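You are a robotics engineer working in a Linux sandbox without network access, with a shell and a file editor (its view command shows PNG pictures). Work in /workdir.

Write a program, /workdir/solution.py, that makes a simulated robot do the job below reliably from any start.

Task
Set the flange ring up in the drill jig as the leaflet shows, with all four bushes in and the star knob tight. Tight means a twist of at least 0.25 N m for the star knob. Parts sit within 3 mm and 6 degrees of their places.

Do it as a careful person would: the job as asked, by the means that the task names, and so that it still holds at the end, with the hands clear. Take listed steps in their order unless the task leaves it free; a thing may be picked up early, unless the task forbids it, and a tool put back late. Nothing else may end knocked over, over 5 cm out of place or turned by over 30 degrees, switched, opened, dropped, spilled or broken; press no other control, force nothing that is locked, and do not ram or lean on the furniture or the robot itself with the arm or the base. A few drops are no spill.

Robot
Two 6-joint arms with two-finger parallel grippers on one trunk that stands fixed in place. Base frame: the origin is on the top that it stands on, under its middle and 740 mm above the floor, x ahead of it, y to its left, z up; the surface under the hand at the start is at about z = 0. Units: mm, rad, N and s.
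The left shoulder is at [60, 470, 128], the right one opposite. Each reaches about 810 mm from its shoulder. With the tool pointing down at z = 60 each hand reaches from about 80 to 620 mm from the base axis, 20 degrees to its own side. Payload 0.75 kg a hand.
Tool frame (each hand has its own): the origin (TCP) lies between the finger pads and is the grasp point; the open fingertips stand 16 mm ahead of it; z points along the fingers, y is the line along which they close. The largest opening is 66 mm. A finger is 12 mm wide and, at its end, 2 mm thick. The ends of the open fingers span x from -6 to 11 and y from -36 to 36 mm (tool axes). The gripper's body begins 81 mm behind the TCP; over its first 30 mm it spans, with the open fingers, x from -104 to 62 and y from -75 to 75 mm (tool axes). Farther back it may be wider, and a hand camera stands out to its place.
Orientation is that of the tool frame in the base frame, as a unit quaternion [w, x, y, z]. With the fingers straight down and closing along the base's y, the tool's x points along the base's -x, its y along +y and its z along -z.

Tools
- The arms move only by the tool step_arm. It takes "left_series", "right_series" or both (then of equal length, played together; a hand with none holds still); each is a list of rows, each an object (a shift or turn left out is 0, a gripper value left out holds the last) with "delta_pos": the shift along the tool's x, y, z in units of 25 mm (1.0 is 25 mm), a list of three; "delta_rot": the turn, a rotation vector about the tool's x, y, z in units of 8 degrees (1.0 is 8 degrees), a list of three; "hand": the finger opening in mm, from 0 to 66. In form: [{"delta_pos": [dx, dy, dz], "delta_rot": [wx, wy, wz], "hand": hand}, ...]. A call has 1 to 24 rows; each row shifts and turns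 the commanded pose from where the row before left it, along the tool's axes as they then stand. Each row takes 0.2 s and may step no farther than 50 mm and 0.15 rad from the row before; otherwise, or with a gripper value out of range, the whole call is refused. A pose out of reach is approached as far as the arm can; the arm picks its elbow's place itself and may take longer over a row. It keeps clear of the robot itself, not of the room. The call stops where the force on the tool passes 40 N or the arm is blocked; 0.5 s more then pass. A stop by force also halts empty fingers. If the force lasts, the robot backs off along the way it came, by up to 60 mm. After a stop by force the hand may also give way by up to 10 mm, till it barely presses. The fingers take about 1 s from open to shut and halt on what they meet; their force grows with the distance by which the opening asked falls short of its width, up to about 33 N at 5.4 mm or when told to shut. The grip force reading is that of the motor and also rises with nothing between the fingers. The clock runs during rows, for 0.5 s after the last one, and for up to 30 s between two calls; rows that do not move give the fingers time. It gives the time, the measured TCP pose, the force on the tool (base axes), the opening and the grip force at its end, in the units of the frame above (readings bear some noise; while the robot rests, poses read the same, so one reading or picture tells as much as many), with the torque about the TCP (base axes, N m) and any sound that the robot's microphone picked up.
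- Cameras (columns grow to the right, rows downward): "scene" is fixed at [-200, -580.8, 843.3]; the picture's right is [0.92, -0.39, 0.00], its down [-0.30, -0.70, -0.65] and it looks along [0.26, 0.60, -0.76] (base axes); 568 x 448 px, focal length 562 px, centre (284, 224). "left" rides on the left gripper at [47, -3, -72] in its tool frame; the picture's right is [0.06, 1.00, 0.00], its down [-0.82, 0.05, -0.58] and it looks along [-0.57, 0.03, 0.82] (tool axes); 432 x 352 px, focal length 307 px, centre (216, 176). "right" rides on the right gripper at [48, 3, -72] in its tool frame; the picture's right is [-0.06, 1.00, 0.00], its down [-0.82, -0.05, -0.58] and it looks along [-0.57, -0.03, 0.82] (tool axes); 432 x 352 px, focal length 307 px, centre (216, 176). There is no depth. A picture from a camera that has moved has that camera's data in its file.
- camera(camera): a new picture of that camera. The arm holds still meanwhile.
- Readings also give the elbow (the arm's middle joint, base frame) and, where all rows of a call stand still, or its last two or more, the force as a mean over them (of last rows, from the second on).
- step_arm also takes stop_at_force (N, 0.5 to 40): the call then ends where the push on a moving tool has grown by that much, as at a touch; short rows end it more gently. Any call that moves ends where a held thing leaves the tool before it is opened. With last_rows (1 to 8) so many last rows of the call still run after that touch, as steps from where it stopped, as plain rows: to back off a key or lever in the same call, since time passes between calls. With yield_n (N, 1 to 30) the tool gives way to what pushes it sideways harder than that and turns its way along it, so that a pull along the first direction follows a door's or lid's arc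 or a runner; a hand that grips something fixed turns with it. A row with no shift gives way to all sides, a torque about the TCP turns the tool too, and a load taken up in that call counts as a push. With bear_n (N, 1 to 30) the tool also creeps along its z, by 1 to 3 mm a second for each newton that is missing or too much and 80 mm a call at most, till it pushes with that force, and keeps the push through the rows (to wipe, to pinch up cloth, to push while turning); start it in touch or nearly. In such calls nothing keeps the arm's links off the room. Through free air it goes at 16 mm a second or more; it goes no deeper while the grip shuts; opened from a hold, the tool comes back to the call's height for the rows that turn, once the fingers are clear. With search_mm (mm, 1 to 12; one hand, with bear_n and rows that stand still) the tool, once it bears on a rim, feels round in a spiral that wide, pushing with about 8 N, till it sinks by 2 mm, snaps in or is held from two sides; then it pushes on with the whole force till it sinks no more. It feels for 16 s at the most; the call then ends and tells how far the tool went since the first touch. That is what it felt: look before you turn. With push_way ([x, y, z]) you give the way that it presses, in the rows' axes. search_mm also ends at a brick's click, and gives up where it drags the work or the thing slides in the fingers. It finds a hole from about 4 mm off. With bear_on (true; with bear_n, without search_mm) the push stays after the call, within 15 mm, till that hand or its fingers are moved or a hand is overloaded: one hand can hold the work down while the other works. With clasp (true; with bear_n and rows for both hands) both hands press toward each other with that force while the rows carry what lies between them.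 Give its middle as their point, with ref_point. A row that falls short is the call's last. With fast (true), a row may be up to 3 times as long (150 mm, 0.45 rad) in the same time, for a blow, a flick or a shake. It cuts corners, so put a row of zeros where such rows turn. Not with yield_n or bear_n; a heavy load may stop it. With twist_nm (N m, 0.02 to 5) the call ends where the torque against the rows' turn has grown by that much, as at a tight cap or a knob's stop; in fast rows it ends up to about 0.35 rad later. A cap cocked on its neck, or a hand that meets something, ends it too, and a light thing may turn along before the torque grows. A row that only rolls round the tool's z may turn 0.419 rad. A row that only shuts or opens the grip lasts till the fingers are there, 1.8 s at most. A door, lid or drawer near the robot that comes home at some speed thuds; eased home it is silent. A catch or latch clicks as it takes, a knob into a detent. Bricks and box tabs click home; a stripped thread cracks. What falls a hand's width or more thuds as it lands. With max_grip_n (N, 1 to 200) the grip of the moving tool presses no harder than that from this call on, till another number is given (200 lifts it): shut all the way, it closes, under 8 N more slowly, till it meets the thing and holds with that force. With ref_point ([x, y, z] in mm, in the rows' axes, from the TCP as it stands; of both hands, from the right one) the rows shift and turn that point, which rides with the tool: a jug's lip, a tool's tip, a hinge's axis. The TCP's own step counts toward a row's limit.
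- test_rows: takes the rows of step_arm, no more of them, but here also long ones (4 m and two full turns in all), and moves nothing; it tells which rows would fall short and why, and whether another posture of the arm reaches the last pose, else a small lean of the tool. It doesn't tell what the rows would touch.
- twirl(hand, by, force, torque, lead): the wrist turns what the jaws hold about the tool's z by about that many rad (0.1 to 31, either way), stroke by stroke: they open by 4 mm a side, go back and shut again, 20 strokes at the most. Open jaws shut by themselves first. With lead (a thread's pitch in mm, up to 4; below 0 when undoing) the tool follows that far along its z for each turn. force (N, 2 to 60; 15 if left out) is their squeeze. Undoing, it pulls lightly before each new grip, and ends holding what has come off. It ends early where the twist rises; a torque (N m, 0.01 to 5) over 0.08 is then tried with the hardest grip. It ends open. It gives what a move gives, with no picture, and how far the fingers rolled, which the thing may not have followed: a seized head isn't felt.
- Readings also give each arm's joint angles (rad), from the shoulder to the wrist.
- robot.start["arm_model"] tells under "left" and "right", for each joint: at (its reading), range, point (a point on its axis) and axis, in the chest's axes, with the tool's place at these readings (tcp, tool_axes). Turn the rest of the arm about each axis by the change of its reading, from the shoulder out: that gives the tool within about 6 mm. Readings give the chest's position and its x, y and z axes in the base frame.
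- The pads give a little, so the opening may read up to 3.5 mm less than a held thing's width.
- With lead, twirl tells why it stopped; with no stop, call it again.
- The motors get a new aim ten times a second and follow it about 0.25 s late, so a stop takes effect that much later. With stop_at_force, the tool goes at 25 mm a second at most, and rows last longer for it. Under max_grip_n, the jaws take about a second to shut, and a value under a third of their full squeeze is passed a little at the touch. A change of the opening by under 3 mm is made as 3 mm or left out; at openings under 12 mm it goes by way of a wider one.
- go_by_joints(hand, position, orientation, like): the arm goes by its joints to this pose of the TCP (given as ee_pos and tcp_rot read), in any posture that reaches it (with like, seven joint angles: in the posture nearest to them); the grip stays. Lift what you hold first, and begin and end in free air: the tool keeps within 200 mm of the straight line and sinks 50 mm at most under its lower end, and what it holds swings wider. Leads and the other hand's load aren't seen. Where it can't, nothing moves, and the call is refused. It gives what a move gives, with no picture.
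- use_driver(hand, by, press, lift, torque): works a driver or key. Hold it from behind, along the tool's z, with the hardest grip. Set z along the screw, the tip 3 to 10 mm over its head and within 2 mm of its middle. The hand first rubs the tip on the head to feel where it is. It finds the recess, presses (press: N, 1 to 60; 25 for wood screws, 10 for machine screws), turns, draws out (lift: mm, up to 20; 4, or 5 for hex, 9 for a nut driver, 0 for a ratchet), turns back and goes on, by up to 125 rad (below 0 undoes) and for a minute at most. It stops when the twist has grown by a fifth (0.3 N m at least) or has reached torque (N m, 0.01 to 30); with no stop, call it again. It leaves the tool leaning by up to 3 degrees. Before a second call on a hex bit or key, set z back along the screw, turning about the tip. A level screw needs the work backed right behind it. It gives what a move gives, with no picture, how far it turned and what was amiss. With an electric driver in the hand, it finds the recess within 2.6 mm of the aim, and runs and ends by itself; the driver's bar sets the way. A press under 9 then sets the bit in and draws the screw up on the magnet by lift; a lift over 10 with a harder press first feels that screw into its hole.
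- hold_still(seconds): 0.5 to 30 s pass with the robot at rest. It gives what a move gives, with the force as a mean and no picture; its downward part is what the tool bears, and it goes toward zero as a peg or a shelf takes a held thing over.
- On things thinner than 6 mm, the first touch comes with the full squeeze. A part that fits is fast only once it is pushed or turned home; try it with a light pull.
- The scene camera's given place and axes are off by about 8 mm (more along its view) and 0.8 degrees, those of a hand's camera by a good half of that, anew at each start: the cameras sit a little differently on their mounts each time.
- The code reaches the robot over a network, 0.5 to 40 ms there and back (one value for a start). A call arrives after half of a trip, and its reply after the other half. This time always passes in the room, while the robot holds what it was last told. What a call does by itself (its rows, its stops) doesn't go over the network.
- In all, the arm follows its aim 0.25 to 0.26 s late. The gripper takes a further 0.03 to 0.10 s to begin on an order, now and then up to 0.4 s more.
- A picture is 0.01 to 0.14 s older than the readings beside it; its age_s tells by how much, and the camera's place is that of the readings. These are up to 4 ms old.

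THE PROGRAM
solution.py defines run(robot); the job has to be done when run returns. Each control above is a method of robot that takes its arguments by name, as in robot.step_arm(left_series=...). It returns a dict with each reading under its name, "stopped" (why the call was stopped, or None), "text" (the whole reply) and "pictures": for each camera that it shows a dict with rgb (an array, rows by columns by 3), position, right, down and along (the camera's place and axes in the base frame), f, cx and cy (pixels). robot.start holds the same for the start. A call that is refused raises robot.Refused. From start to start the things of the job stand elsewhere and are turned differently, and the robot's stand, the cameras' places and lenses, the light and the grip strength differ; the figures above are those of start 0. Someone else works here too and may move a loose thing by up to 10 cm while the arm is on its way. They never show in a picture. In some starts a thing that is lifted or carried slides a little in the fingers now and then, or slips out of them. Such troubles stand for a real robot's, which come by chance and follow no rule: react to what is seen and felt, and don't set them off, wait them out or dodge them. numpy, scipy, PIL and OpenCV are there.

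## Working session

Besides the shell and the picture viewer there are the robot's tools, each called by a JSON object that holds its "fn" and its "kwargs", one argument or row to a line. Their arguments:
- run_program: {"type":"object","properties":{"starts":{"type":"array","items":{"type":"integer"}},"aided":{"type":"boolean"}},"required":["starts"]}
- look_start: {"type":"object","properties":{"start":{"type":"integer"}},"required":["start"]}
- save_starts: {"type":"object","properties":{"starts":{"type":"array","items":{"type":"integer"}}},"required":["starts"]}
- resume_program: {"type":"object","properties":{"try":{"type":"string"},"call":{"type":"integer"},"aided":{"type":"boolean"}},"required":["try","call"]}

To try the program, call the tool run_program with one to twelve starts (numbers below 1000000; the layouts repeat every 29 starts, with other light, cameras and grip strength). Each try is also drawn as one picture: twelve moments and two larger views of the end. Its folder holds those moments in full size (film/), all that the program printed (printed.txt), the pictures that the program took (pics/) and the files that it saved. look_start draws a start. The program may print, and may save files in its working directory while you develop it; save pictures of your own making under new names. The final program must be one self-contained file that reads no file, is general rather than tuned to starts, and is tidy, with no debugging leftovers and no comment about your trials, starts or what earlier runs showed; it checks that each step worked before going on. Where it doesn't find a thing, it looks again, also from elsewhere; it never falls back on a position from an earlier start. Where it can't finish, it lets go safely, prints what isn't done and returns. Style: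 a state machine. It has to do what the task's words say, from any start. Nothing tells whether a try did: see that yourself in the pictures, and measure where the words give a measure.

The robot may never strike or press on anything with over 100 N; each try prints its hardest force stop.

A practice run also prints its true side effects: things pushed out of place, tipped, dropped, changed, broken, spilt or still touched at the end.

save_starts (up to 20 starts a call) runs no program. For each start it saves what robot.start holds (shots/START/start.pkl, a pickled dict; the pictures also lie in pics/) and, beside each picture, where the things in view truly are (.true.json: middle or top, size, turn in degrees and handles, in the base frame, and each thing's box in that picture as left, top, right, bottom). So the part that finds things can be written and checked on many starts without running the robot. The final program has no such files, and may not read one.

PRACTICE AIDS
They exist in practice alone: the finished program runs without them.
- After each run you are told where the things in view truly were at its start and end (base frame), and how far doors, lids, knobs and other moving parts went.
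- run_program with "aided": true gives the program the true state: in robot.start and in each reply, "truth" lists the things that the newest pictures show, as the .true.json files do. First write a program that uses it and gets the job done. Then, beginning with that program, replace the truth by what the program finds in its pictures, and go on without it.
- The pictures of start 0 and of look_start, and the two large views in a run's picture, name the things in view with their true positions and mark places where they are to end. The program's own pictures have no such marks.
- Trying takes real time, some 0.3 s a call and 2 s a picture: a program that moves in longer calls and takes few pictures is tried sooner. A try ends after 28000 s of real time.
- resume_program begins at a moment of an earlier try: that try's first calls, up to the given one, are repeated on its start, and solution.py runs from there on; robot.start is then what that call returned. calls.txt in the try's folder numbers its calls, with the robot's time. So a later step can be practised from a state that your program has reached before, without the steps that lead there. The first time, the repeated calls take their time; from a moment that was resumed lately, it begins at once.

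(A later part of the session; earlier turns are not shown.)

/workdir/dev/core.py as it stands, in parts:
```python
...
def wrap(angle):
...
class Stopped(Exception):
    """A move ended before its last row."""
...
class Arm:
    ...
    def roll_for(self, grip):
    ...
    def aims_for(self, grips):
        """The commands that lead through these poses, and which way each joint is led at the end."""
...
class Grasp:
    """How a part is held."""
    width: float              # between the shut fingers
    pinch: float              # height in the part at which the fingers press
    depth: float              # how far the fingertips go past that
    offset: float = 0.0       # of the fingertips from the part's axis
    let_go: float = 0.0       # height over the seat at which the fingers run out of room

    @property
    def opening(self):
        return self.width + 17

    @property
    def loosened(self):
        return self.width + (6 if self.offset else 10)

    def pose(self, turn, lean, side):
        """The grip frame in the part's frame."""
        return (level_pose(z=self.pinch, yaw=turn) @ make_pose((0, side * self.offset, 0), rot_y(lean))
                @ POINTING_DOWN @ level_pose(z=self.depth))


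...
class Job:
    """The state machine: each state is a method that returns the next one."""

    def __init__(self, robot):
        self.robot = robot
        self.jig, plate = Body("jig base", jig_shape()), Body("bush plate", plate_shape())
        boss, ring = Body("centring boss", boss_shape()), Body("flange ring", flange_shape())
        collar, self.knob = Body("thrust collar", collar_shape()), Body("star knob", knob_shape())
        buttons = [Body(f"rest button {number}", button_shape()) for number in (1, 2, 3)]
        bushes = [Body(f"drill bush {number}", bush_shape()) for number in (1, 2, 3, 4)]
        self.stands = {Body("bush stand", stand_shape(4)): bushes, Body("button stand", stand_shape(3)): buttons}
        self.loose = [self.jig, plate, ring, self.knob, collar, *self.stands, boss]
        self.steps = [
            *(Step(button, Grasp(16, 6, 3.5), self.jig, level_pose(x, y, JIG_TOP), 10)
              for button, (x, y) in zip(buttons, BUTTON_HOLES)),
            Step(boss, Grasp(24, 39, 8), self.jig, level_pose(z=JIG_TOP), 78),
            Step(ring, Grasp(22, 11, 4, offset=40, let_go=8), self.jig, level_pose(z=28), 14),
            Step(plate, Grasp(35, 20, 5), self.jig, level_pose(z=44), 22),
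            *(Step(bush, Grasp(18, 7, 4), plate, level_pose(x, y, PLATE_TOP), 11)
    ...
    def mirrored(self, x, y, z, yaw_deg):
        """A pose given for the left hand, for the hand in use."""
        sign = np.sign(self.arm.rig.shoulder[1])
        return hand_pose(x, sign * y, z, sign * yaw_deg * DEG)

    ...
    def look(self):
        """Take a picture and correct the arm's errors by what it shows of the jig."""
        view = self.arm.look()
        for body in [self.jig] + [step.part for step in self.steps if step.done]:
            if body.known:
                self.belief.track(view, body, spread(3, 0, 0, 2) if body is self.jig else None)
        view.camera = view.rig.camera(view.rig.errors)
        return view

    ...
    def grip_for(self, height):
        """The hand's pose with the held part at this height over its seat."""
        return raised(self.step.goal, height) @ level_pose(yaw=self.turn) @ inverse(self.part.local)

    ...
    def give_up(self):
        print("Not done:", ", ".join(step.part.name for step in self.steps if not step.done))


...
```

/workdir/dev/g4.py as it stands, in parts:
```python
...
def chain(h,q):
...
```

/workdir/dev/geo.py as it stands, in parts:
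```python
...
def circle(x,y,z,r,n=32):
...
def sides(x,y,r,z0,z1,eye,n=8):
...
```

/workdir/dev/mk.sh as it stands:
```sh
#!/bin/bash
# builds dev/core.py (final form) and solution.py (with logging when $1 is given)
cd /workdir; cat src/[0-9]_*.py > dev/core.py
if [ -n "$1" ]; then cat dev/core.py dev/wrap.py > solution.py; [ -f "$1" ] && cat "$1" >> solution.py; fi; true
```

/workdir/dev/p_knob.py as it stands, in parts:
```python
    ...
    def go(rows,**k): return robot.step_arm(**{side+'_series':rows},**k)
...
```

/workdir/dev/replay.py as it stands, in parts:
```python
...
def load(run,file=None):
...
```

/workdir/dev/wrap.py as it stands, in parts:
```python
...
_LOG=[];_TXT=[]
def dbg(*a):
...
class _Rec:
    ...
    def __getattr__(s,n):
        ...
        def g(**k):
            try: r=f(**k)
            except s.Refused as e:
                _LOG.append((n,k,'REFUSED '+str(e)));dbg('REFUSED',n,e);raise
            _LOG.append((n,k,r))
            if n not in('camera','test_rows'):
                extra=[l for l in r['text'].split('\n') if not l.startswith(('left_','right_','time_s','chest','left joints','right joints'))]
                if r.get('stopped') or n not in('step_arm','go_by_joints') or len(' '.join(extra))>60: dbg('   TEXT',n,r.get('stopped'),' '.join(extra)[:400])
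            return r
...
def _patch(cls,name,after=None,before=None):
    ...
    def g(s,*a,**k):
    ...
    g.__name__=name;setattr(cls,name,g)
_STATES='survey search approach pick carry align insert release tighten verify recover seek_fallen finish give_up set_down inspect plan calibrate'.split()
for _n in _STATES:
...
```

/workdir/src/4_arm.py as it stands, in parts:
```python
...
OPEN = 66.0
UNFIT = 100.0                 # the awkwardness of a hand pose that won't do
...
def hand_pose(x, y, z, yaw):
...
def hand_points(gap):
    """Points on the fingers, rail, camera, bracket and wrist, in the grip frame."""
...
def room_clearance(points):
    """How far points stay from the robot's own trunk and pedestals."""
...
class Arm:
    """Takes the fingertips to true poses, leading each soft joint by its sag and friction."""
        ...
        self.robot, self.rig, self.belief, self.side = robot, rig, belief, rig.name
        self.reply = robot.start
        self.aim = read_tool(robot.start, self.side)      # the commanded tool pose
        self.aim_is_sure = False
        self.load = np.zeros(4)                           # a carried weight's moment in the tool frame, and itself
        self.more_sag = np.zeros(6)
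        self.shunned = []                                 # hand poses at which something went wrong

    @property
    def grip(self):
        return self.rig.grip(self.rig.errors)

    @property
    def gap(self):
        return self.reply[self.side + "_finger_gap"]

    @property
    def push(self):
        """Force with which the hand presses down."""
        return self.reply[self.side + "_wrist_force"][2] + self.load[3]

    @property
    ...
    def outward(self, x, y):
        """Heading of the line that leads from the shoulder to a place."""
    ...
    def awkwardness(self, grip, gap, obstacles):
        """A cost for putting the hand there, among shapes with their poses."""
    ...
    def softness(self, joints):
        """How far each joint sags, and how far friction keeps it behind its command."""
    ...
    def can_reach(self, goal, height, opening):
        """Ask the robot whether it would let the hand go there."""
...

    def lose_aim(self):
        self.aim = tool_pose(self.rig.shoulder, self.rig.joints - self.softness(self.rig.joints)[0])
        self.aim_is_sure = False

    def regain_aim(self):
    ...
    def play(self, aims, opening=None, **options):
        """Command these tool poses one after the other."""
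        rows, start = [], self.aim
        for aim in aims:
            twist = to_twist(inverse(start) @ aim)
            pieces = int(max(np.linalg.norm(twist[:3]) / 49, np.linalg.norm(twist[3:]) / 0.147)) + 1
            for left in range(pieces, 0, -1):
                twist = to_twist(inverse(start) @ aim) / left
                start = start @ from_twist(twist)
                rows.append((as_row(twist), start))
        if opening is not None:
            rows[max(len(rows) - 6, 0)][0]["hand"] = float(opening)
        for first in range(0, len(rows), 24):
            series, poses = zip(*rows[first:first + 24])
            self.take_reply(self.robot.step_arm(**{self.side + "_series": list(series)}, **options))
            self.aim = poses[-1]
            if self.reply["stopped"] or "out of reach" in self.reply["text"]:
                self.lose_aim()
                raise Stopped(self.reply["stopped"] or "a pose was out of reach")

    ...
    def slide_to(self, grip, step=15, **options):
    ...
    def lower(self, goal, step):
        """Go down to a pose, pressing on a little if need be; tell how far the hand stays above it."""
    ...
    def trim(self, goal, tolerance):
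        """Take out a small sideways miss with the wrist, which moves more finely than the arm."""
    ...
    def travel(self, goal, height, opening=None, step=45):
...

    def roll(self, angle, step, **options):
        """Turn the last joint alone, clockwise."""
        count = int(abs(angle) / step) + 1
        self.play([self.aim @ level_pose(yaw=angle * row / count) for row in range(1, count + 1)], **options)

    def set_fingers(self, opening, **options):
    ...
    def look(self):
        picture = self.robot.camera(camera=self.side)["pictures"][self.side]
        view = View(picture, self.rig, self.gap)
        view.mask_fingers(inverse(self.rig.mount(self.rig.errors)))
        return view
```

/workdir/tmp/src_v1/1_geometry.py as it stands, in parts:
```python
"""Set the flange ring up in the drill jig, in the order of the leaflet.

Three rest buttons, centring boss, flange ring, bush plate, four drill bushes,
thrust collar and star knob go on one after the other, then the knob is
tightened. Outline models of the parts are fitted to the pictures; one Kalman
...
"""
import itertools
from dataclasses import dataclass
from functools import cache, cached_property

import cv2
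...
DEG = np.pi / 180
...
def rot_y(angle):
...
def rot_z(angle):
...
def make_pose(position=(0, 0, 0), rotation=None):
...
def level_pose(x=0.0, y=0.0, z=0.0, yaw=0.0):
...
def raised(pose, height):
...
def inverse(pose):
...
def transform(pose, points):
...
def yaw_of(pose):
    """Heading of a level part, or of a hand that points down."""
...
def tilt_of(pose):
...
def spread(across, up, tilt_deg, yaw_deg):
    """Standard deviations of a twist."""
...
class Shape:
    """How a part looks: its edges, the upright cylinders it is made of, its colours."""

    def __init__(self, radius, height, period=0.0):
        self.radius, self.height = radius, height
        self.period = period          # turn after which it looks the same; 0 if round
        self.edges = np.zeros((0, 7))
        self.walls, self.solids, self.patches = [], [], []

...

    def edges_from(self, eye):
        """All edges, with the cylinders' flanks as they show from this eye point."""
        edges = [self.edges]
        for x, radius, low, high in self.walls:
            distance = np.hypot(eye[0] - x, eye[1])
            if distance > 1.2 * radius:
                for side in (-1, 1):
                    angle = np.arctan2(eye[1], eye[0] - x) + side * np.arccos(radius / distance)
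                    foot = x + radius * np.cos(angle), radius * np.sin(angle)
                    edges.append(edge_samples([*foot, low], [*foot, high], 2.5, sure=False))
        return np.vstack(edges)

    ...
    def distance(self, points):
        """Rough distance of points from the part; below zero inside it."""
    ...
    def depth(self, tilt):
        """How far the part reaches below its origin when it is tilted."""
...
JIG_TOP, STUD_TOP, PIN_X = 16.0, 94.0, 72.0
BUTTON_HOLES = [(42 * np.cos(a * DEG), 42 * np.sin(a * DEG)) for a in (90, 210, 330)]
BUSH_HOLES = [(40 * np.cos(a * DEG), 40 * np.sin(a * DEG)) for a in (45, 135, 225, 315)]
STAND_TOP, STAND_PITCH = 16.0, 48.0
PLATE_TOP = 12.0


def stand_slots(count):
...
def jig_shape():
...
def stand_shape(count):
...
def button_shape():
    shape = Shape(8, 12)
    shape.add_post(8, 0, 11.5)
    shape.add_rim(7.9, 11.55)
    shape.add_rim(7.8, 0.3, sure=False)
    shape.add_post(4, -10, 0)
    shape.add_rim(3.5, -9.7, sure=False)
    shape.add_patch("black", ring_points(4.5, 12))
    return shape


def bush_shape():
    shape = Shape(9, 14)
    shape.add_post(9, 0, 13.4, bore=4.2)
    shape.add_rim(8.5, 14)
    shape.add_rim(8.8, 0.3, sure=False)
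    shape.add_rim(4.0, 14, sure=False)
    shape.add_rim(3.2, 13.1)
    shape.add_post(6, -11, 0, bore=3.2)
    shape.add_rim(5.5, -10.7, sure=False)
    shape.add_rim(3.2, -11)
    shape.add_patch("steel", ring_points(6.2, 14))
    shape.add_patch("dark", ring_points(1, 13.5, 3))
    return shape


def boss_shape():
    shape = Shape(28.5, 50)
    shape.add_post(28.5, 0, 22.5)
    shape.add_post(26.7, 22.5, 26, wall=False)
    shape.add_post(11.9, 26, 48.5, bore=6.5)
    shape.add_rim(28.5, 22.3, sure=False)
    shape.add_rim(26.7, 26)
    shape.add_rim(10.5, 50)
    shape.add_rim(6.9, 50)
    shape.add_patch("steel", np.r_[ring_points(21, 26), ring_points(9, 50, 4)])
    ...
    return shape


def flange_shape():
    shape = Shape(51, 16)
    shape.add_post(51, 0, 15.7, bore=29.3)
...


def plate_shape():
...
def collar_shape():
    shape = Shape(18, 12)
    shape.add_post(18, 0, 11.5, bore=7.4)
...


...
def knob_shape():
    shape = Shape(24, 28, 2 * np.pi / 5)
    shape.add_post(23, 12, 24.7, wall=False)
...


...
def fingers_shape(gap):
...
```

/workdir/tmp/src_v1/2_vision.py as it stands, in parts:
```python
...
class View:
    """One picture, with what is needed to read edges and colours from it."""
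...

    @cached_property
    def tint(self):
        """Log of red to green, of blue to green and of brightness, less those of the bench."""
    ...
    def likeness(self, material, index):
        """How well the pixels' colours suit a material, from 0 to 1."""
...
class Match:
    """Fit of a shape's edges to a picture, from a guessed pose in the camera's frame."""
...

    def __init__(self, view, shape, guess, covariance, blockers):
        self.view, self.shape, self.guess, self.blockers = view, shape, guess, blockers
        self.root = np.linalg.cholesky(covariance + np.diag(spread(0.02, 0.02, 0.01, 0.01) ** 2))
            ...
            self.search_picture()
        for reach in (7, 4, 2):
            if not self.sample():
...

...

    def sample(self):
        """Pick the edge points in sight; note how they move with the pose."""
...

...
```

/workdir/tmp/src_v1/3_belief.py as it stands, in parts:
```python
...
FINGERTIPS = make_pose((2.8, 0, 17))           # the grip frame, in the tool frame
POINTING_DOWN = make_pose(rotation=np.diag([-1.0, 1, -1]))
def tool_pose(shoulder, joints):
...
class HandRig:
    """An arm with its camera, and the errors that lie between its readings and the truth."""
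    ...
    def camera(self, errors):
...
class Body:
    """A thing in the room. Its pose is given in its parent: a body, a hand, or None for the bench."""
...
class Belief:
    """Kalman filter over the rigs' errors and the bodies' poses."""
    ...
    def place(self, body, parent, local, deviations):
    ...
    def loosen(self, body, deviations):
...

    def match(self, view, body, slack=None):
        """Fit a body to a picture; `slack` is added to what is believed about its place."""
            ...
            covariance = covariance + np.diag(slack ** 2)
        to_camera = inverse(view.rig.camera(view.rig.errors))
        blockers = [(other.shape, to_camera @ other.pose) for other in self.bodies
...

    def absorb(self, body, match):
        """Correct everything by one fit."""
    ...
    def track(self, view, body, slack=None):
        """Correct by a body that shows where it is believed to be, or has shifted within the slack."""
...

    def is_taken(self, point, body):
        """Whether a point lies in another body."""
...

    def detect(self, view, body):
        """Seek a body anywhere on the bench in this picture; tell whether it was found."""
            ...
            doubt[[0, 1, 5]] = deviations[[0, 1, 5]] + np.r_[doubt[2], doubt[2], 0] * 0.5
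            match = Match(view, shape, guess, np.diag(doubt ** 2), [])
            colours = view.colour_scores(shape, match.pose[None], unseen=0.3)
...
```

```bash
cd /workdir && python3 - <<'E'
import re
p='src/1_geometry.py';s=open(p).read()
s=s.replace('''    def __init__(self, radius, height, period=0.0):
        self.radius, self.height = radius, height
        self.period = period          # turn after which it looks the same; 0 if round
''','''    def __init__(self, radius, height, period=0.0, tilts_deg=(0,)):
        self.radius, self.height = radius, height
        self.period = period                      # turn after which it looks the same; 0 if round
        self.tilts = np.array(tilts_deg) * DEG    # in which it may come to lie after a fall
''')
s=s.replace('''    def edges_from(self, eye):''','''    @property
    def material(self):
        return self.patches[0][0]

    def edges_from(self, eye):''')
s=s.replace('Shape(8, 12)','Shape(8, 12, tilts_deg=PEG_TILTS)').replace('Shape(9, 14)','Shape(9, 14, tilts_deg=PEG_TILTS)')
s=s.replace('Shape(28.5, 50)','Shape(28.5, 50, tilts_deg=(0, 20, 90))').replace('Shape(51, 16)','Shape(51, 16, tilts_deg=(0, 20))')
s=s.replace('Shape(18, 12)','Shape(18, 12, tilts_deg=(0, 25, 55, 85))').replace('Shape(24, 28, 2 * np.pi / 5)','Shape(24, 28, 2 * np.pi / 5, (0, 45, 85, 180))')
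s=s.replace('PLATE_TOP = 12.0\n','PLATE_TOP = 12.0\nPEG_TILTS = (0, 40, 70, 90, 125, 180)\n')
open(p,'w').write(s)

p='src/2_vision.py';s=open(p).read()
s=s.replace('''    @cached_property
    def edge_maps(self):''','''    def blobs(self, material, radius, count):
        """Rays toward the patches of a material, about so many pixels in radius, that stand out most."""
        def blurred(picture, share):
            return cv2.GaussianBlur(picture.astype(np.float32), (0, 0), share * radius)

        tint = self.tint * self.usable[..., None]
        scores = blurred(self.likeness(material, ...) * self.usable, 0.5)
        scores *= np.sqrt(np.linalg.norm((blurred(tint, 0.5) - blurred(tint, 1.5)) * (2, 2, 1), axis=2))
        while count and scores.max() > 0.1:
            pixel = cv2.minMaxLoc(scores)[3]
            cv2.circle(scores, pixel, int(1.6 * radius), 0, -1)
            count -= 1
            yield self.camera[:3, :3] @ np.r_[(pixel - self.centre) / self.focal, 1]

    @cached_property
    def edge_maps(self):''')
s=s.replace('covariance, blockers):\n        self.view','covariance, blockers, reaches=(7, 4, 2)):\n        self.view')
s=s.replace('for reach in (7, 4, 2):','for reach in reaches:')
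open(p,'w').write(s)

p='src/3_belief.py';s=open(p).read()
a=s.index('        to_camera = inverse(view.rig.camera');b=s.index('    def absorb')
s=s[:a]+'''        return Match(view, body.shape, pose, covariance, self.blockers(view, body, body.pose))

'''+s[b:]
s=s.replace('''    def match(self, view, body, slack=None):''','''    def others(self, body):
        return [other for other in self.bodies if other.known and other is not body]

    def blockers(self, view, body, pose):
        """The shapes that may hide a body at this pose, with their poses in the camera's frame."""
        to_camera = inverse(view.rig.camera(view.rig.errors))
        return [(other.shape, to_camera @ other.pose) for other in self.others(body)
                if np.linalg.norm((other.pose - pose)[:2, 3]) < 200]

    def room_at(self, points, body):
        """How far points lie from the bodies other than this one."""
        return np.min([other.shape.distance(transform(inverse(other.pose), points))
                       for other in self.others(body)], axis=0, initial=np.inf)

    def match(self, view, body, slack=None):''')
a=s.index('    def is_taken');b=s.index('    def detect')
s=s[:a]+s[b:]
s=s.replace('np.diag(doubt ** 2), [])','np.diag(doubt ** 2), self.blockers(view, body, pose))')
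s=s.rstrip('\n')+'''

    def sightings(self, view, body):
        """Poses, however tilted and on whatever they rest, at which the picture seems to show a body."""
        shape, eye, to_camera = body.shape, view.camera[:3, 3], inverse(view.camera)
        attitudes = [rot_z(heading) @ rot_y(tilt) for tilt in shape.tilts
                     for heading in np.arange(0, 360, 30 if shape.period > 2 or np.sin(tilt) > 0.1 else 360) * DEG]
        covariance = np.diag(spread(2 + shape.radius / 4, 2 + shape.radius / 4, 9, 12 * bool(shape.period)) ** 2)
        alike = [other for other in self.others(body) if other.shape.material == shape.material]
        fits = []
        for ray in view.blobs(shape.material, view.focal * shape.radius / eye[2], int(70 / shape.radius) + 1):
            points = eye + ray * (np.arange(110, 0, -2)[:, None] - eye[2]) / ray[2]
            middle = points[np.argmax(np.minimum(self.room_at(points, body), points[:, 2]) < shape.height / 2)]
            if shape.radius < 10 and any(other.shape.distance(transform(inverse(other.pose), points)).min() < 1
                                         for other in alike):
                continue
            blockers = self.blockers(view, body, make_pose(middle))
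            guesses = [to_camera @ make_pose(middle, attitude) @ level_pose(z=-shape.height / 3) for attitude in attitudes]
            rough = sorted((Match(view, shape, guess, covariance, [], reaches=(2,)) for guess in guesses),
                           key=lambda match: -match.merit)
            fits.append(max((Match(view, shape, match.pose, covariance / 4, blockers) for match in rough[:5]),
                            key=lambda match: match.merit))
        return [view.camera @ match.pose for match in sorted(fits, key=lambda match: -match.merit) if match.merit > 0.4]


'''
open(p,'w').write(s)
p='src/2_vision.py';s=open(p).read()
s=s.replace('''    def sample(self):''','''    @property
    def merit(self):
        """How well edges and colour agree, for a fit whose place was not known before."""
        return self.quality * min(self.share + 0.4, 1) * min(self.colours[0] / 2 + 0.7, 1)

    def sample(self):''')
open(p,'w').write(s)
E
cat > src/5_job.py <<'E'
# ---------------------------------------------------------------- the job

@dataclass
class Grasp:
    """How a part is held."""
    width: float              # between the shut fingers
    pinch: float              # height in the part at which the fingers press
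    depth: float              # how far the fingertips go past that
    weight: float = 0.0
    offset: float = 0.0       # of the fingertips from the part's axis
    let_go: float = 0.0       # height over the seat at which the fingers run out of room

    @property
    def opening(self):
        return self.width + 12

    @property
    def loosened(self):
        return self.width + (6 if self.offset else 8)

    def pose(self, turn, lean, side=1):
        """The grip frame in the part's frame; a hand that leans reaches less deep."""
        return (level_pose(z=self.pinch, yaw=turn) @ make_pose((0, side * self.offset, 0), rot_y(lean))
                @ POINTING_DOWN @ level_pose(z=self.depth - 2.9 * abs(np.sin(2 * lean))))


@dataclass
class Step:
    """One part and where it goes."""
    part: Body
    grasp: Grasp
    carrier: Body             # None for the bench
    seat: np.ndarray          # in the carrier's frame
    entry: float = 0.0        # height over the seat at which the part meets its guide
    done: bool = False

    @property
    def goal(self):
        return self.carrier.pose @ self.seat if self.carrier else self.seat

    @property
    def let_go(self):
        return self.grasp.let_go if self.carrier else 0.0

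    @property
    def keyed(self):
        return self.carrier is not None and self.part.shape.period > np.pi


TRAVEL_HEIGHT = STUD_TOP + 40
LOOKOUTS = [(170, 170, 200, -95), (330, 250, 220, -175), (-30, 250, 220, 0), (250, 330, 230, -120),
            (60, 120, 220, 40), (300, 150, 220, 160), (170, 60, 220, -90), (260, 300, 230, 80)]
JIG_VIEWS = [(40, 70, 150, -125), (-30, 80, 140, -50)]
PARKING = (270, 400, 200, -20)
TURNS = np.arange(0, 360, 10) * DEG
LEANS = np.arange(-170, 181, 10) * DEG
THREAD_PITCH, THREAD_LENGTH = 1.5, 8.0
KNOB_TORQUE = 0.48            # as read in N m, with the wrist's own friction
MOST_TRIES, MOST_STROKES = 12, 30


def slack_for(body, across, up, tilt_deg, yaw_deg):
    return spread(across, up, tilt_deg, yaw_deg if body.shape.period else 0)


class Job:
    """The state machine: each state is a method that returns the next one."""

    def __init__(self, robot):
        self.robot = robot
        self.jig, plate = Body("jig base", jig_shape()), Body("bush plate", plate_shape())
        boss, ring = Body("centring boss", boss_shape()), Body("flange ring", flange_shape())
        collar, knob = Body("thrust collar", collar_shape()), Body("star knob", knob_shape())
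        buttons = [Body(f"rest button {number}", button_shape()) for number in (1, 2, 3)]
        bushes = [Body(f"drill bush {number}", bush_shape()) for number in (1, 2, 3, 4)]
        self.stands = {Body("bush stand", stand_shape(4)): bushes, Body("button stand", stand_shape(3)): buttons}
        self.loose = [self.jig, plate, ring, knob, collar, *self.stands, boss]
        self.steps = [
            *(Step(button, Grasp(16, 6, 3.5), self.jig, level_pose(x, y, JIG_TOP), 10)
              for button, (x, y) in zip(buttons, BUTTON_HOLES)),
            Step(boss, Grasp(24, 39, 8, weight=2), self.jig, level_pose(z=JIG_TOP), 78),
            Step(ring, Grasp(22, 11, 4, weight=6, offset=40, let_go=8), self.jig, level_pose(z=28), 14),
            Step(plate, Grasp(35, 20, 5, weight=3), self.jig, level_pose(z=44), 22),
            *(Step(bush, Grasp(18, 7, 4), plate, level_pose(x, y, PLATE_TOP), 11)
              for bush, (x, y) in zip(bushes, BUSH_HOLES)),
            Step(collar, Grasp(36, 6.5, 3.5), self.jig, level_pose(z=72), 22),
            Step(knob, Grasp(46.5, 19, 6), self.jig, level_pose(z=84 + THREAD_LENGTH), 2),
        ]
        rigs = [HandRig(side, robot.start) for side in ("left", "right")]
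        self.belief = Belief(rigs, [*self.loose, *buttons, *bushes])
        for stand, pegs in self.stands.items():
            for peg, x in zip(pegs, stand_slots(len(pegs))):
                self.belief.place(peg, stand, level_pose(x, 0, STAND_TOP), spread(0.6, 0.1, 0.3, 0))
        self.arms = [Arm(robot, rig, self.belief) for rig in rigs]
        self.arm = None
        self.step = self.steps[0]
        self.tries = Counter()
        self.hold = None              # the planned grip frame, in the part's frame
        self.turn = 0.0               # of the part about its axis, from the seat's own heading
        self.lost = self.last_seen = None
        self.strokes, self.tight = 0, False

    def run(self):
        state = self.survey
        while state:
            try:
                state = state()
            except (Stopped, self.robot.Refused):
                state = self.report if state in (self.give_up, self.withdraw) else self.retry(self.recover)

    # ------------------------------------------------------------ helpers

    @property
    def part(self):
        return self.step.part

    @property
    def holding(self):
        return self.part.parent is self.arm.rig and abs(self.arm.gap - self.step.grasp.width + 1) < 4

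    def retry(self, state):
        self.tries[self.part] += 1
        return state if self.tries[self.part] <= MOST_TRIES else self.give_up

    def lose(self, body, last_seen):
        """Forget where a body is and go to seek it."""
        self.lost, self.last_seen = body, last_seen
        body.parent = body.local = None
        return self.retry(self.search)

    def mirrored(self, x, y, z, yaw_deg):
        """A pose given for the left hand, for the hand in use."""
        sign = np.sign(self.arm.rig.shoulder[1])
        return hand_pose(x, sign * y, z, sign * yaw_deg * DEG)

    def use(self, arm):
        if self.arm not in (None, arm):
            self.arm.travel(self.mirrored(*PARKING), TRAVEL_HEIGHT + 10)
        self.arm = arm

    def look(self):
        """Take a picture and correct the arm's errors by what it shows of the jig."""
        view = self.arm.look()
        for body in [self.jig] + [step.part for step in self.steps if step.done]:
            if body.known:
                self.belief.track(view, body, spread(3, 0, 0, 2) if body is self.jig else None)
        view.camera = view.rig.camera(view.rig.errors)
        return view

    def views_of(self, point, height, count):
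        """Pictures of a place from so many sides."""
        x, y, z = point
        poses = [hand_pose(x, y, height, self.arm.outward(x, y) + roll * DEG) @ level_pose(0.45 * (height - z))
                 for roll in (40, -40, -110, 110, 150, -150)]
        for pose in [pose for pose in poses if self.arm.awkwardness(pose, OPEN, self.obstacles()) < 15][:count]:
            self.arm.travel(pose, TRAVEL_HEIGHT, OPEN)
            yield self.look()

    def search_views(self):
        if self.last_seen is not None:
            yield from self.views_of(np.r_[self.last_seen[:2], 0], 170, 3)
        for arm in sorted(self.arms, key=lambda arm: arm is not self.arm):
            self.use(arm)
            for lookout in LOOKOUTS:
                arm.travel(self.mirrored(*lookout), TRAVEL_HEIGHT, OPEN)
                yield self.look()

    def confirm(self, body, pose):
        """Look at a supposed place of a body from close by and from two sides; tell whether it is there."""
        self.belief.place(body, None, pose, slack_for(body, 5, 5, 10, 10))
        seen = 0
        for view in self.views_of(pose[:3, 3], pose[2, 3] + 60 + body.shape.radius, 3):
            seen += self.belief.track(view, body, slack_for(body, 3, 3, 8, 8))
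            if seen == 2:
                return True
        body.local = None
        return False

    def look_at_held(self):
        slack = slack_for(self.part, 2.5, 2.5, 6, 5)
        self.belief.loosen(self.part, slack / 12)
        return self.belief.track(self.look(), self.part, slack)

    def obstacles(self, but=None):
        return [(body.shape, body.pose) for body in self.belief.others(but)]

    def grip_for(self, height):
        """The hand's pose with the held part at this height over its seat."""
        return raised(self.step.goal, height) @ level_pose(yaw=self.turn) @ inverse(self.part.local)

    def seat_costs(self, arm, holds):
        """Awkwardness of each hold at the seat. A finger inside the ring may brush the stud."""
        step, obstacles = self.step, self.obstacles(but=self.part)
        goal = raised(step.goal, step.let_go)
        return np.array([arm.awkwardness(goal @ level_pose(*hold[:2, 3] * step.let_go / 27) @ hold,
                                         step.grasp.loosened, obstacles) for hold in holds])

    def ways_to_hold(self):
        """Arms and holds that suit both the part's place and its seat, the handiest first."""
        step, grasp, pose, obstacles = self.step, self.step.grasp, self.part.pose, self.obstacles()
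        turns = TURNS + np.arctan2(pose[2, 1], pose[2, 0])
        leans = [lean for lean in LEANS if all(abs(abs(lean) - tilt_of(end)) < 1 for end in (pose, step.goal))]
        ways = []
        for arm, lean, side in itertools.product(self.arms, leans, (1, -1) if grasp.offset else (1,)):
            holds = [grasp.pose(turn, lean, side) for turn in turns]
            costs = np.array([arm.awkwardness(pose @ hold, grasp.opening, obstacles) for hold in holds])
            if costs.min() < UNFIT:
                at_seat = self.seat_costs(arm, holds)
                costs = costs + (at_seat if step.keyed else at_seat.min()) + (arm is not self.arm)
                ways += [way for way in zip(costs, [arm] * len(holds), holds) if way[0] < UNFIT]
        return [way[1:] for way in sorted(ways, key=lambda way: way[0])]

    def choose_turn(self):
        """Settle how the part is to be turned on its seat; tell whether there is a way."""
        step = self.step
        turns = np.zeros(1) if step.keyed else TURNS - yaw_of(self.hold)
        holds = [level_pose(yaw=turn) @ self.hold for turn in turns]
        costs = self.seat_costs(self.arm, holds)
        for index in np.argsort(costs)[:6]:
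            if costs[index] < UNFIT and self.arm.can_reach(step.goal @ holds[index], TRAVEL_HEIGHT, step.grasp.loosened):
                self.turn = turns[index]
                return True
        return False

    def step_to_free_spot(self):
        """A step that lays the part where it can be taken well: upright, or on its side if it has fallen over."""
        part, grasp, obstacles = self.part, self.step.grasp, self.obstacles(but=self.part)
        tilt, lean = (np.pi / 2, 40 * DEG) if tilt_of(part.pose) > 1 else (0, 0)
        size = 1.5 * part.shape.radius + 25
        arm = self.arm if self.holding else self.arms[int(part.pose[1, 3] < 0)]
        places = np.mgrid[80:301:44, 110:331:44, 5:6].reshape(3, -1).T * (1, np.sign(arm.rig.shoulder[1]), 1)
        rooms = np.minimum(self.belief.room_at(places, part), [room_clearance(place[None]) for place in places])
        spots = [level_pose(x, y, part.shape.depth(tilt), yaw) @ make_pose(rotation=rot_y(-tilt))
                 for x, y, _ in places[rooms >= min(size, rooms.max())] for yaw in TURNS[::3]]
        return Step(part, grasp, None,
                    min(spots, key=lambda spot: arm.awkwardness(spot @ grasp.pose(0, lean), OPEN, obstacles)))

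    def knob_stroke(self):
        """The hand's pose on the knob from which it can turn farthest, and by how much."""
        arm, obstacles = self.arm, self.obstacles(but=self.part)
        x, y, z = self.part.pose[:3, 3]
        rolls = np.arange(140, -141, -10) * DEG
        grips = [level_pose(x, y, z) @ self.step.grasp.pose(arm.outward(x, y) + roll, 0) @ level_pose(FINGERTIPS[0, 3])
                 for roll in rolls]
        runs = itertools.groupby(grips, key=lambda grip: arm.awkwardness(grip, OPEN, obstacles) < UNFIT
                                 and room_clearance(transform(grip, hand_points(OPEN))) > 12)
        longest = max((list(run) for free, run in runs if free), key=len, default=grips[10:19])
        return longest[0], (len(longest) - 1) * 10 * DEG

    # ------------------------------------------------------------ states

    def survey(self):
        """Find the things, and let each arm learn its errors from views of the jig."""
        for arm in self.arms:
            fingers = Body("fingers", fingers_shape(arm.gap))
            fingers.parent, fingers.local = arm.rig, np.eye(4)
            self.belief.track(View(self.robot.start["pictures"][arm.side], arm.rig, arm.gap), fingers)
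        inner, outer = sorted(self.arms, key=lambda arm: abs(arm.grip[1, 3]))
        self.use(outer)
        for arm in (inner, outer):
            self.use(arm)
            calibrated = False
            for lookout in LOOKOUTS[:3]:
                arm.travel(self.mirrored(*lookout), TRAVEL_HEIGHT)
                view = self.look()
                for body in self.loose:
                    if not body.known:
                        self.belief.detect(view, body)
                if self.jig.known and not calibrated:
                    calibrated = True
                    for offset in JIG_VIEWS:
                        arm.travel(level_pose(*self.jig.pose[:2, 3]) @ self.mirrored(*offset), TRAVEL_HEIGHT)
                        self.look()
        return self.choose

    def choose(self):
        """Take up the first step of the leaflet that is still open."""
        self.step = next((step for step in self.steps if not step.done), self.steps[-1])
        for body in (self.jig, self.part.parent, self.part):
            if body is not None and not body.known:
                return self.lose(body, None)
        if not self.step.done:
            return self.plan
        return self.inspect if self.tight else self.tighten

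    def search(self):
        """Seek the lost body, first round where it was last, then all over the bench."""
        body, doubted = self.lost, []
        for view in self.search_views():
            if body in self.loose and self.belief.detect(view, body):
                if body is not self.part or self.confirm(body, body.pose):
                    return self.choose
            elif body is self.part:
                for pose in self.belief.sightings(view, body)[:2]:
                    if all(np.linalg.norm(pose[:2, 3] - place) > 12 for place in doubted):
                        if self.confirm(body, pose):
                            return self.choose
                        doubted.append(pose[:2, 3])
        return self.give_up

    def plan(self):
        """Choose arm and hold. If none suits both ends, the part is first laid down elsewhere."""
        for arm, self.hold in self.ways_to_hold()[:25]:
            self.use(arm)
            if arm.can_reach(self.part.pose @ self.hold, TRAVEL_HEIGHT, self.step.grasp.opening) and self.choose_turn():
                return self.approach
        if self.step.carrier is None:
            return self.give_up
        self.step = self.step_to_free_spot()
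        return self.retry(self.plan)

    def approach(self):
        """Bring the open fingers over the part, looking at it twice on the way."""
        arm, part = self.arm, self.part
        base = part.parent if part.parent in self.stands else part
        slack = slack_for(base, 12, 0, 0, 8)
        clear = part.shape.height - self.step.grasp.pinch + self.step.grasp.depth + 8

        def hover(back, aside):
            grip = part.pose @ self.hold
            return raised(grip @ level_pose(aside, 0, -back), (8 + aside) * np.hypot(*grip[:2, 2]))

        arm.travel(hover(clear + 40, 25), TRAVEL_HEIGHT, OPEN)
        self.belief.loosen(base, slack / 5)
        for last in (False, True):
            view = self.look()
            if not self.belief.track(view, base, slack):
                return self.lose(base, base.pose[:3, 3])
            if base is not part and not self.belief.track(view, part):
                return self.lose(part if self.tries[part] > 1 else base, part.pose[:3, 3])
            if not last:
                arm.slide_to(hover(clear, 0), opening=self.step.grasp.opening)
        return self.pick

    def pick(self):
        arm, part, grasp = self.arm, self.part, self.step.grasp
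        grip = part.pose @ self.hold
        if abs((inverse(grip) @ arm.grip)[1, 3]) > 4:
            return self.retry(self.plan)
        gripped = arm.lower(grip, 8) < 3.5
        if gripped:
            arm.trim(grip, 1.0)
            arm.set_fingers(0)
            gripped = abs(arm.gap - grasp.width + 1) < 3
        if not gripped:
            arm.shunned.append(grip)
            arm.set_fingers(grasp.opening)
            return self.retry(self.choose)
        self.belief.place(part, arm.rig, inverse(arm.grip) @ part.pose, slack_for(part, 1, 0.7, 1.5, 2))
        arm.load = grasp.weight * (FINGERTIPS @ part.local)[:, 3]
        arm.slide_to(raised(arm.grip, 40), 10)
        return self.carry

    def carry(self):
        arm, step = self.arm, self.step
        self.look_at_held()
        if not self.holding:
            return self.retry(self.recover)
        self.choose_turn()
        over_stud = STUD_TOP - step.goal[2, 3]
        height = step.entry + 20 if step.seat[:2, 3].any() else over_stud + 18
        upright = POINTING_DOWN @ self.part.local
        hanging = self.part.shape.depth(tilt_of(upright)) - upright[2, 3]
        arm.travel(self.grip_for(height), max(self.grip_for(over_stud)[2, 3], STUD_TOP + hanging) + 25, step=30)
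        return self.align

    def align(self):
        """Steer the part, as it is seen in the fingers, to just over its guide."""
        for above in (12, 4):
            self.look_at_held()
            self.arm.slide_to(self.grip_for(self.step.entry + above), 8)
        self.look_at_held()
        self.arm.trim(self.grip_for(self.step.entry + 4), 0.6)
        return self.insert if self.holding else self.retry(self.recover)

    def insert(self):
        """Lower the part into its guide and on to its seat; back out if it doesn't go."""
        arm, step = self.arm, self.step
        end = step.let_go - 1
        for number, height in enumerate([*np.arange(step.entry - 7, end + 2, -25), end]):
            grip = self.grip_for(height)
            if arm.lower(make_pose(grip[:3, 3], arm.grip[:3, :3]), 8 if number else 3) > 4:
                arm.shunned.append(grip)
                arm.slide_to(raised(arm.grip, step.entry + 12 - height), 8)
                return self.retry(self.carry if self.tries[self.part] % 2 else self.align)
        return self.release

    def release(self):
        arm = self.arm
        self.last_seen = arm.grip[:3, 3]
        arm.unload()
        arm.set_fingers(self.step.grasp.loosened)
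        arm.slide_to(raised(arm.grip, 45), 12)
        return self.verify

    def verify(self):
        """See that the part sits on its seat, from other sides too if need be."""
        step, part = self.step, self.part
        deviations = slack_for(part, 0.5, 0.4, 0.4, 0.5 if step.keyed else 15) * (1 if step.carrier else 4)
        self.belief.place(part, step.carrier, step.seat @ level_pose(yaw=self.turn), deviations)
        for view in itertools.chain([self.look()], self.views_of(step.goal[:3, 3], TRAVEL_HEIGHT, 2)):
            if self.belief.track(view, part):
                step.done = True
                return self.choose
        return self.lose(part, self.last_seen)

    def tighten(self):
        """Turn the knob by one stroke: briskly while it runs free, by feel once it bears."""
        arm, knob = self.arm, self.part
        self.strokes += 1
        if self.strokes > MOST_STROKES:
            return self.give_up
        grip, sweep = self.knob_stroke()
        if np.linalg.norm((arm.grip - grip)[:3, 3]) > 6:
            arm.travel(raised(grip, 25), TRAVEL_HEIGHT, OPEN)
            self.look()
            grip, sweep = self.knob_stroke()
        arm.travel(grip, 0)
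        self.look()
        arm.trim(self.knob_stroke()[0], 1.0)
        arm.set_fingers(0)
        first, turned = arm.rig.joints[5], 0.0
        while turned < sweep - 0.1 and not self.tight:
            arm.roll(0.1)
            self.tight = arm.twist >= KNOB_TORQUE
            if arm.twist < 0.17:
                with suppress(Stopped):
                    arm.roll(sweep - turned - 0.1, twist_nm=0.15)
            turned = max(arm.rig.joints[5] - first, turned + 0.05)
        arm.set_fingers(self.step.grasp.opening)
        knob.local = knob.local @ level_pose(z=-THREAD_PITCH * turned / (2 * np.pi), yaw=-turned)
        self.belief.loosen(knob, spread(0.1, 0.3, 0.1, 6))
        return self.choose

    def inspect(self):
        """See from two sides that the knob is down on the collar and no bush has left its hole."""
        self.belief.loosen(self.part, spread(0, 1, 0, 0))
        votes = Counter()
        for view in self.views_of(self.step.goal[:3, 3], TRAVEL_HEIGHT + 30, 3):
            for step in self.steps:
                match = self.belief.match(view, step.part)
                votes[step.part] += 2 if match.convincing else -int(match.share > 0.7)
        for step in self.steps:
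            if votes[step.part] < -1:
                self.step, step.done = step, False
                return self.lose(step.part, step.goal[:3, 3])
        self.tight = self.part.local[2, 3] < self.step.seat[2, 3] - THREAD_LENGTH + 3
        return self.withdraw if self.tight else self.retry(self.tighten)

    def recover(self):
        """Go on after a move that was stopped, or after the part has left the fingers."""
        arm = self.arm
        if self.holding:
            arm.shunned.append(arm.grip)
            return self.carry
        if self.part.parent is not arm.rig:
            arm.shunned.append(arm.grip)
            return self.choose
        self.last_seen = arm.grip[:3, 3]
        self.part.parent = self.part.local = None
        arm.unload()
        arm.set_fingers(self.step.grasp.loosened)
        arm.travel(raised(arm.grip, max(TRAVEL_HEIGHT - arm.grip[2, 3], 0)), TRAVEL_HEIGHT)
        return self.verify

    def give_up(self):
        """Put down what is still held."""
        if self.holding:
            self.step = self.step_to_free_spot()
            self.choose_turn()
            self.arm.travel(self.grip_for(10), TRAVEL_HEIGHT + 30, step=30)
            self.arm.lower(self.grip_for(0), 4)
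            self.arm.set_fingers(self.step.grasp.opening)
        return self.withdraw

    def withdraw(self):
        self.use(None)
        return self.report

    def report(self):
        missing = [step.part.name + " in its place" for step in self.steps if not step.done]
        missing += [] if self.tight else ["star knob tight"]
        print("Not done: " + ", ".join(missing) if missing else "The flange ring is set up and the star knob is tight.")


def run(robot):
    Job(robot).run()
E
python3 - <<'E'
p='/workdir/src/4_arm.py';s=open(p).read()
s=s.replace('''    def roll(self, angle, step, **options):
        """Turn the last joint alone, clockwise."""
        count = int(abs(angle) / step) + 1
        self.play([self.aim @ level_pose(yaw=angle * row / count) for row in range(1, count + 1)], **options)
''','''    def roll(self, angle, **options):
        """Turn the last joint alone, clockwise."""
        self.play([self.aim @ level_pose(yaw=angle / 2), self.aim @ level_pose(yaw=angle)], **options)

    def unload(self):
        """Stop bearing a weight and stop pressing, so that the hand stays put when it opens."""
        self.load = np.zeros(4)
        self.play([self.resting_aim()])
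''')
s=s.replace('''    def lose_aim(self):
        self.aim = tool_pose(self.rig.shoulder, self.rig.joints - self.softness(self.rig.joints)[0])
        self.aim_is_sure = False
''','''    def resting_aim(self):
        return tool_pose(self.rig.shoulder, self.rig.joints - self.softness(self.rig.joints)[0])
''').replace('self.lose_aim()','self.aim, self.aim_is_sure = self.resting_aim(), False')
open(p,'w').write(s)
p='/workdir/src/1_geometry.py';s=open(p).read()
s=s.replace('import itertools\n','import itertools\nfrom collections import Counter\nfrom contextlib import suppress\n')
open(p,'w').write(s)
E
grep -n "stopped in\|measured one" -A2 runs/010_start24/dbg.txt | cut -c1-170 | head -8; python3 - <<'E'
import pickle,sys
sys.path.insert(0,'/workdir/dev')
L=pickle.load(open('/workdir/runs/014_start20/log.pkl','rb'))
for i in range(59,68):
    r=L[i][2]
    if L[i][0]=='step_arm': print(i,r['left_ee_pos'],r['left_wrist_force'],r['stopped'])
E
```

```text
367:[179]    TEXT step_arm stopped in row 7 (left hand): the held thing left the tool; the commanded pose is now the measured one stopped in row 7 (left hand): the held t
368-[179] RETRY bush plate recover
369-[179] == recover | bush plate left t 323.10 tries 1
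59 [136.8, 46.6, 109.7] [-0.2, -0.2, -0.7] None
60 [137.4, 46.2, 110.2] [1.4, -1.5, 0.3] None
61 [137.7, 46.1, 109.2] [-0.7, 0.3, 0.2] stopped in row 11 (left hand): the torque grew by the amount asked; the commanded pose is now the measured one
63 [137.5, 46.0, 109.2] [-0.2, 0.7, -0.1] None
65 [137.6, 45.9, 109.2] [-0.2, 0.0, -0.2] None
66 [137.8, 46.1, 109.2] [-0.3, -0.2, 2.8] None
```

```bash
cd /workdir && python3 - <<'E'
p='/workdir/src/5_job.py';s=open(p).read()
s=s.replace("abs(self.arm.gap - self.step.grasp.width + 1) < 4","3 < self.arm.gap < self.step.grasp.width + 3")
s=s.replace("if np.linalg.norm((arm.grip - grip)[:3, 3]) > 6:","if np.linalg.norm((arm.grip - grip)[:3, 3]) > 9 or not arm.aim_is_sure:")
open(p,'w').write(s)
E
ls shots/0 shots/0/pics; head -c 700 shots/0/pics/*scene.true.json; cat > dev/t4.py <<'E'
import sys,pickle,json,glob,time;sys.path.insert(0,'dev')
from core import *
def setup(n):
    class R: start=pickle.load(open(f'shots/{n}/start.pkl','rb'))
    T=[]
    for f in glob.glob(f'shots/{n}/pics/*.true.json'):
        d=json.load(open(f));d=d['things'] if isinstance(d,dict) else d
        T+=[t for t in d if not any(u['name']==t['name'] and u['centre']==t['centre'] for u in T)]
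    j=Job(R)
    for b in j.loose:
        t=[t for t in T if t['name']==b.name]
        if not t: continue
        t=t[0];b.local=level_pose(*t['centre'][:2],0,t['yaw']*DEG)@level_pose({'jig base':-13,'bush plate':-16}.get(b.name,0))
    return j
if __name__=='__main__':
  for n in map(int,sys.argv[1:]):
    j=setup(n);o=[];t0=time.time()
    for s in j.steps:
        j.step=s
        if s.part.known:
            w=j.ways_to_hold()
            if not w: o.append('NONE')
            else:
                arm,h=w[0];j.arm=arm
                c=arm.awkwardness(s.part.pose@h,s.grasp.opening,j.obstacles());c2=j.seat_costs(arm,[h] if s.keyed else [level_pose(yaw=t)@h for t in TURNS]).min()
                lean=np.arcsin(h[2,0])/DEG
                o.append(f"{arm.side[0]}{c:.0f}+{c2:.0f}"+(f"/{lean:.0f}" if abs(lean)>1 else ''))
        else: o.append('?')
        s.part.parent,s.part.local=s.carrier,s.seat
    print(n,*o,'sweep',round(j.knob_stroke()[1]/DEG),round(time.time()-t0),flush=True)
E
dev/mk.sh; export OMP_NUM_THREADS=1; (python3 dev/t4.py 0 1 2 3 & python3 dev/t4.py 7 13 15 20; wait)
```

```text
shots/0:
pics
start.pkl

shots/0/pics:
000_left.json
000_left.png
000_left.true.json
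000_right.json
000_right.png
000_right.true.json
000_scene.json
000_scene.png
000_scene.true.json
{"time_s": 0.0, "things": [{"name": "jig base", "centre": [155.0, 47.0, 47.0], "size": [154.0, 124.0, 93.0], "yaw": -90.0, "tilt": 0, "foot_top_z": [0.0, 93.0], "box": [280, 195, 368, 271]}, {"name": "rest button", "centre": [52.0, 333.0, 17.0], "size": [16.0, 16.0, 22.0], "yaw": -103.0, "tilt": 0, "foot_top_z": [6.0, 28.0], "box": [221, 146, 229, 154]}, {"name": "rest button", "centre": [41.0, 286.0, 17.0], "size": [16.0, 16.0, 22.0], "yaw": -103.0, "tilt": 0, "foot_top_z": [6.0, 28.0], "box": [224, 160, 231, 169]}, {"name": "rest button", "centre": [31.0, 240.0, 17.0], "size": [16.0, 16.0, 22.0], "yaw": -103.0, "tilt": 0, "foot_top_z": [6.0, 28.0], "box": [228, 175, 234, 184]}, {"name": "c0 l10+8 l9+6 l9+9 l6+5 l6+11 r6+5 r8+7 r8+10 r8+9 r8+7 r8+9 r4+0 sweep 240 12
7 r9+7 r9+7 r13+11/20 r9+5 r6+11 l6+5 l8+7 l8+9 l8+10 l8+8 l9+9 l4+0 sweep 230 15
1 r9+8 r9+6 l12+9/-10 r6+5 r6+10 l6+5 l8+7 l8+9 l8+7 l8+8 l8+9 l4+0 sweep 200 13
13 r9+8 r9+7 r13+11/20 r6+5 r6+10 l7+5 l8+7 l8+8 l8+7 l8+8 l8+9 l6+0 sweep 210 11
2 ? ? ? l6+5 l6+11 r6+5 ? ? ? ? r8+9 r4+0 sweep 240 5
15 l9+8 l9+6 l9+9 l6+5 l6+11 r6+5 r15+7 r8+10 r8+9 r8+7 r8+9 r4+0 sweep 240 12
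3 ? ? ? l6+5 l6+11 r6+5 r9+7 r8+10 r8+9 r8+7 r8+9 r4+0 sweep 240 10
20 r9+8 r9+6 r11+15/10 r6+5 r6+10 l6+5 l11+7 l11+9 l11+7 l10+8 l8+9 l4+0 sweep 200 11
```

```bash
cd /workdir && python3 - <<'E'
p='dev/wrap.py';s=open(p).read()
s=s.replace("finish give_up set_down inspect plan calibrate","withdraw give_up inspect plan")
s=s.replace("if r.get('stopped') or n not in","if r.get('stopped') and 'torque grew' not in r['stopped'] or n not in").replace("or len(' '.join(extra))>60:","or not r.get('stopped') and len(' '.join(extra))>70:")
s+='''def _pl(r,s):
    if s.hold is not None: dbg('  plan',s.arm.side,r.__name__,'lean',round(np.arctan2(s.hold[2,0],-s.hold[2,2])/DEG),'roll',round(s.arm.roll_for(s.part.pose@s.hold)/DEG),round(s.arm.roll_for(s.step.goal@level_pose(yaw=s.turn)@s.hold)/DEG),'tilt',round(tilt_of(s.part.pose)/DEG),'' if s.step.carrier else 'NOTE detour')
_patch(Job,'plan',after=_pl)
_patch(Arm,'can_reach',after=lambda r,s,g,*a:r or dbg('NOTE unreachable',g[:3,3].round(0),_LOG[-1][2]['text'][20:150]))
_patch(Arm,'roll',after=lambda r,s,a,**k:dbg('  roll',a,s.twist))
_patch(Job,'confirm',after=lambda r,s,b,p:dbg('NOTE confirm',r,b.name,p[:3,3].round(0),round(tilt_of(p)/DEG),*((b.pose[:3,3].round(0),round(tilt_of(b.pose)/DEG)) if r else ())))
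'''
open(p,'w').write(s)
E
cat > dev/p_drop.py <<'E'
import os as _os
_n=int(_os.getcwd().split('start')[-1]) if 'start' in _os.getcwd() else int(_os.environ.get('START',0))
if _n>=1000 and _n%2:
    _rng=np.random.default_rng(_n);_when={};_cnt=[None]
    def _arm_drop(s):
        if s.part not in _when:
            _when[s.part]=_rng.choice([0,1,2],p=[.15,.6,.25]) if _rng.random()<(.45 if s.part.shape.radius<10 else .3) else None
            _cnt[:]=[_when[s.part],s]
    _patch(Job,'pick',before=_arm_drop)
    _follow=Arm.follow
    def _f(s,grips,*a,**k):
        if _cnt[0] is not None and _cnt[1].holding:
            _cnt[0]-=1
            if _cnt[0]<0:
                _cnt[0]=None;n=int(_rng.uniform(.15,1)*len(grips))+1;aims,_=s.aims_for(grips[:n]);
                if n>2: s.play(aims[:-2])
                s.play(aims[-2:],min(s.gap+14,66));s.play([s.aim]*3);dbg('DROP',_cnt[1].part.name,s.grip[:3,3].round(0))
                s.slide_to(raised(s.grip,max(0,min(30,100-s.grip[2,3]))));s.set_fingers(0);raise Stopped('dropped')
        return _follow(s,grips,*a,**k)
    Arm.follow=_f
    _give=Job.give_up
    def give_up(s):
        if s.part.shape.radius<20 and not s.holding:
            dbg('NOTE skipped',s.part.name);print('skipped',s.part.name)
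            s.steps=[t for t in s.steps if t.part is not s.part];return s.choose
        return _give(s)
    Job.give_up=give_up
E
dev/mk.sh dev/p_drop.py; python3 -c "
for n in(1015,1051,1057,1093): print(n%29)"
```

```text
0
7
13
20
```

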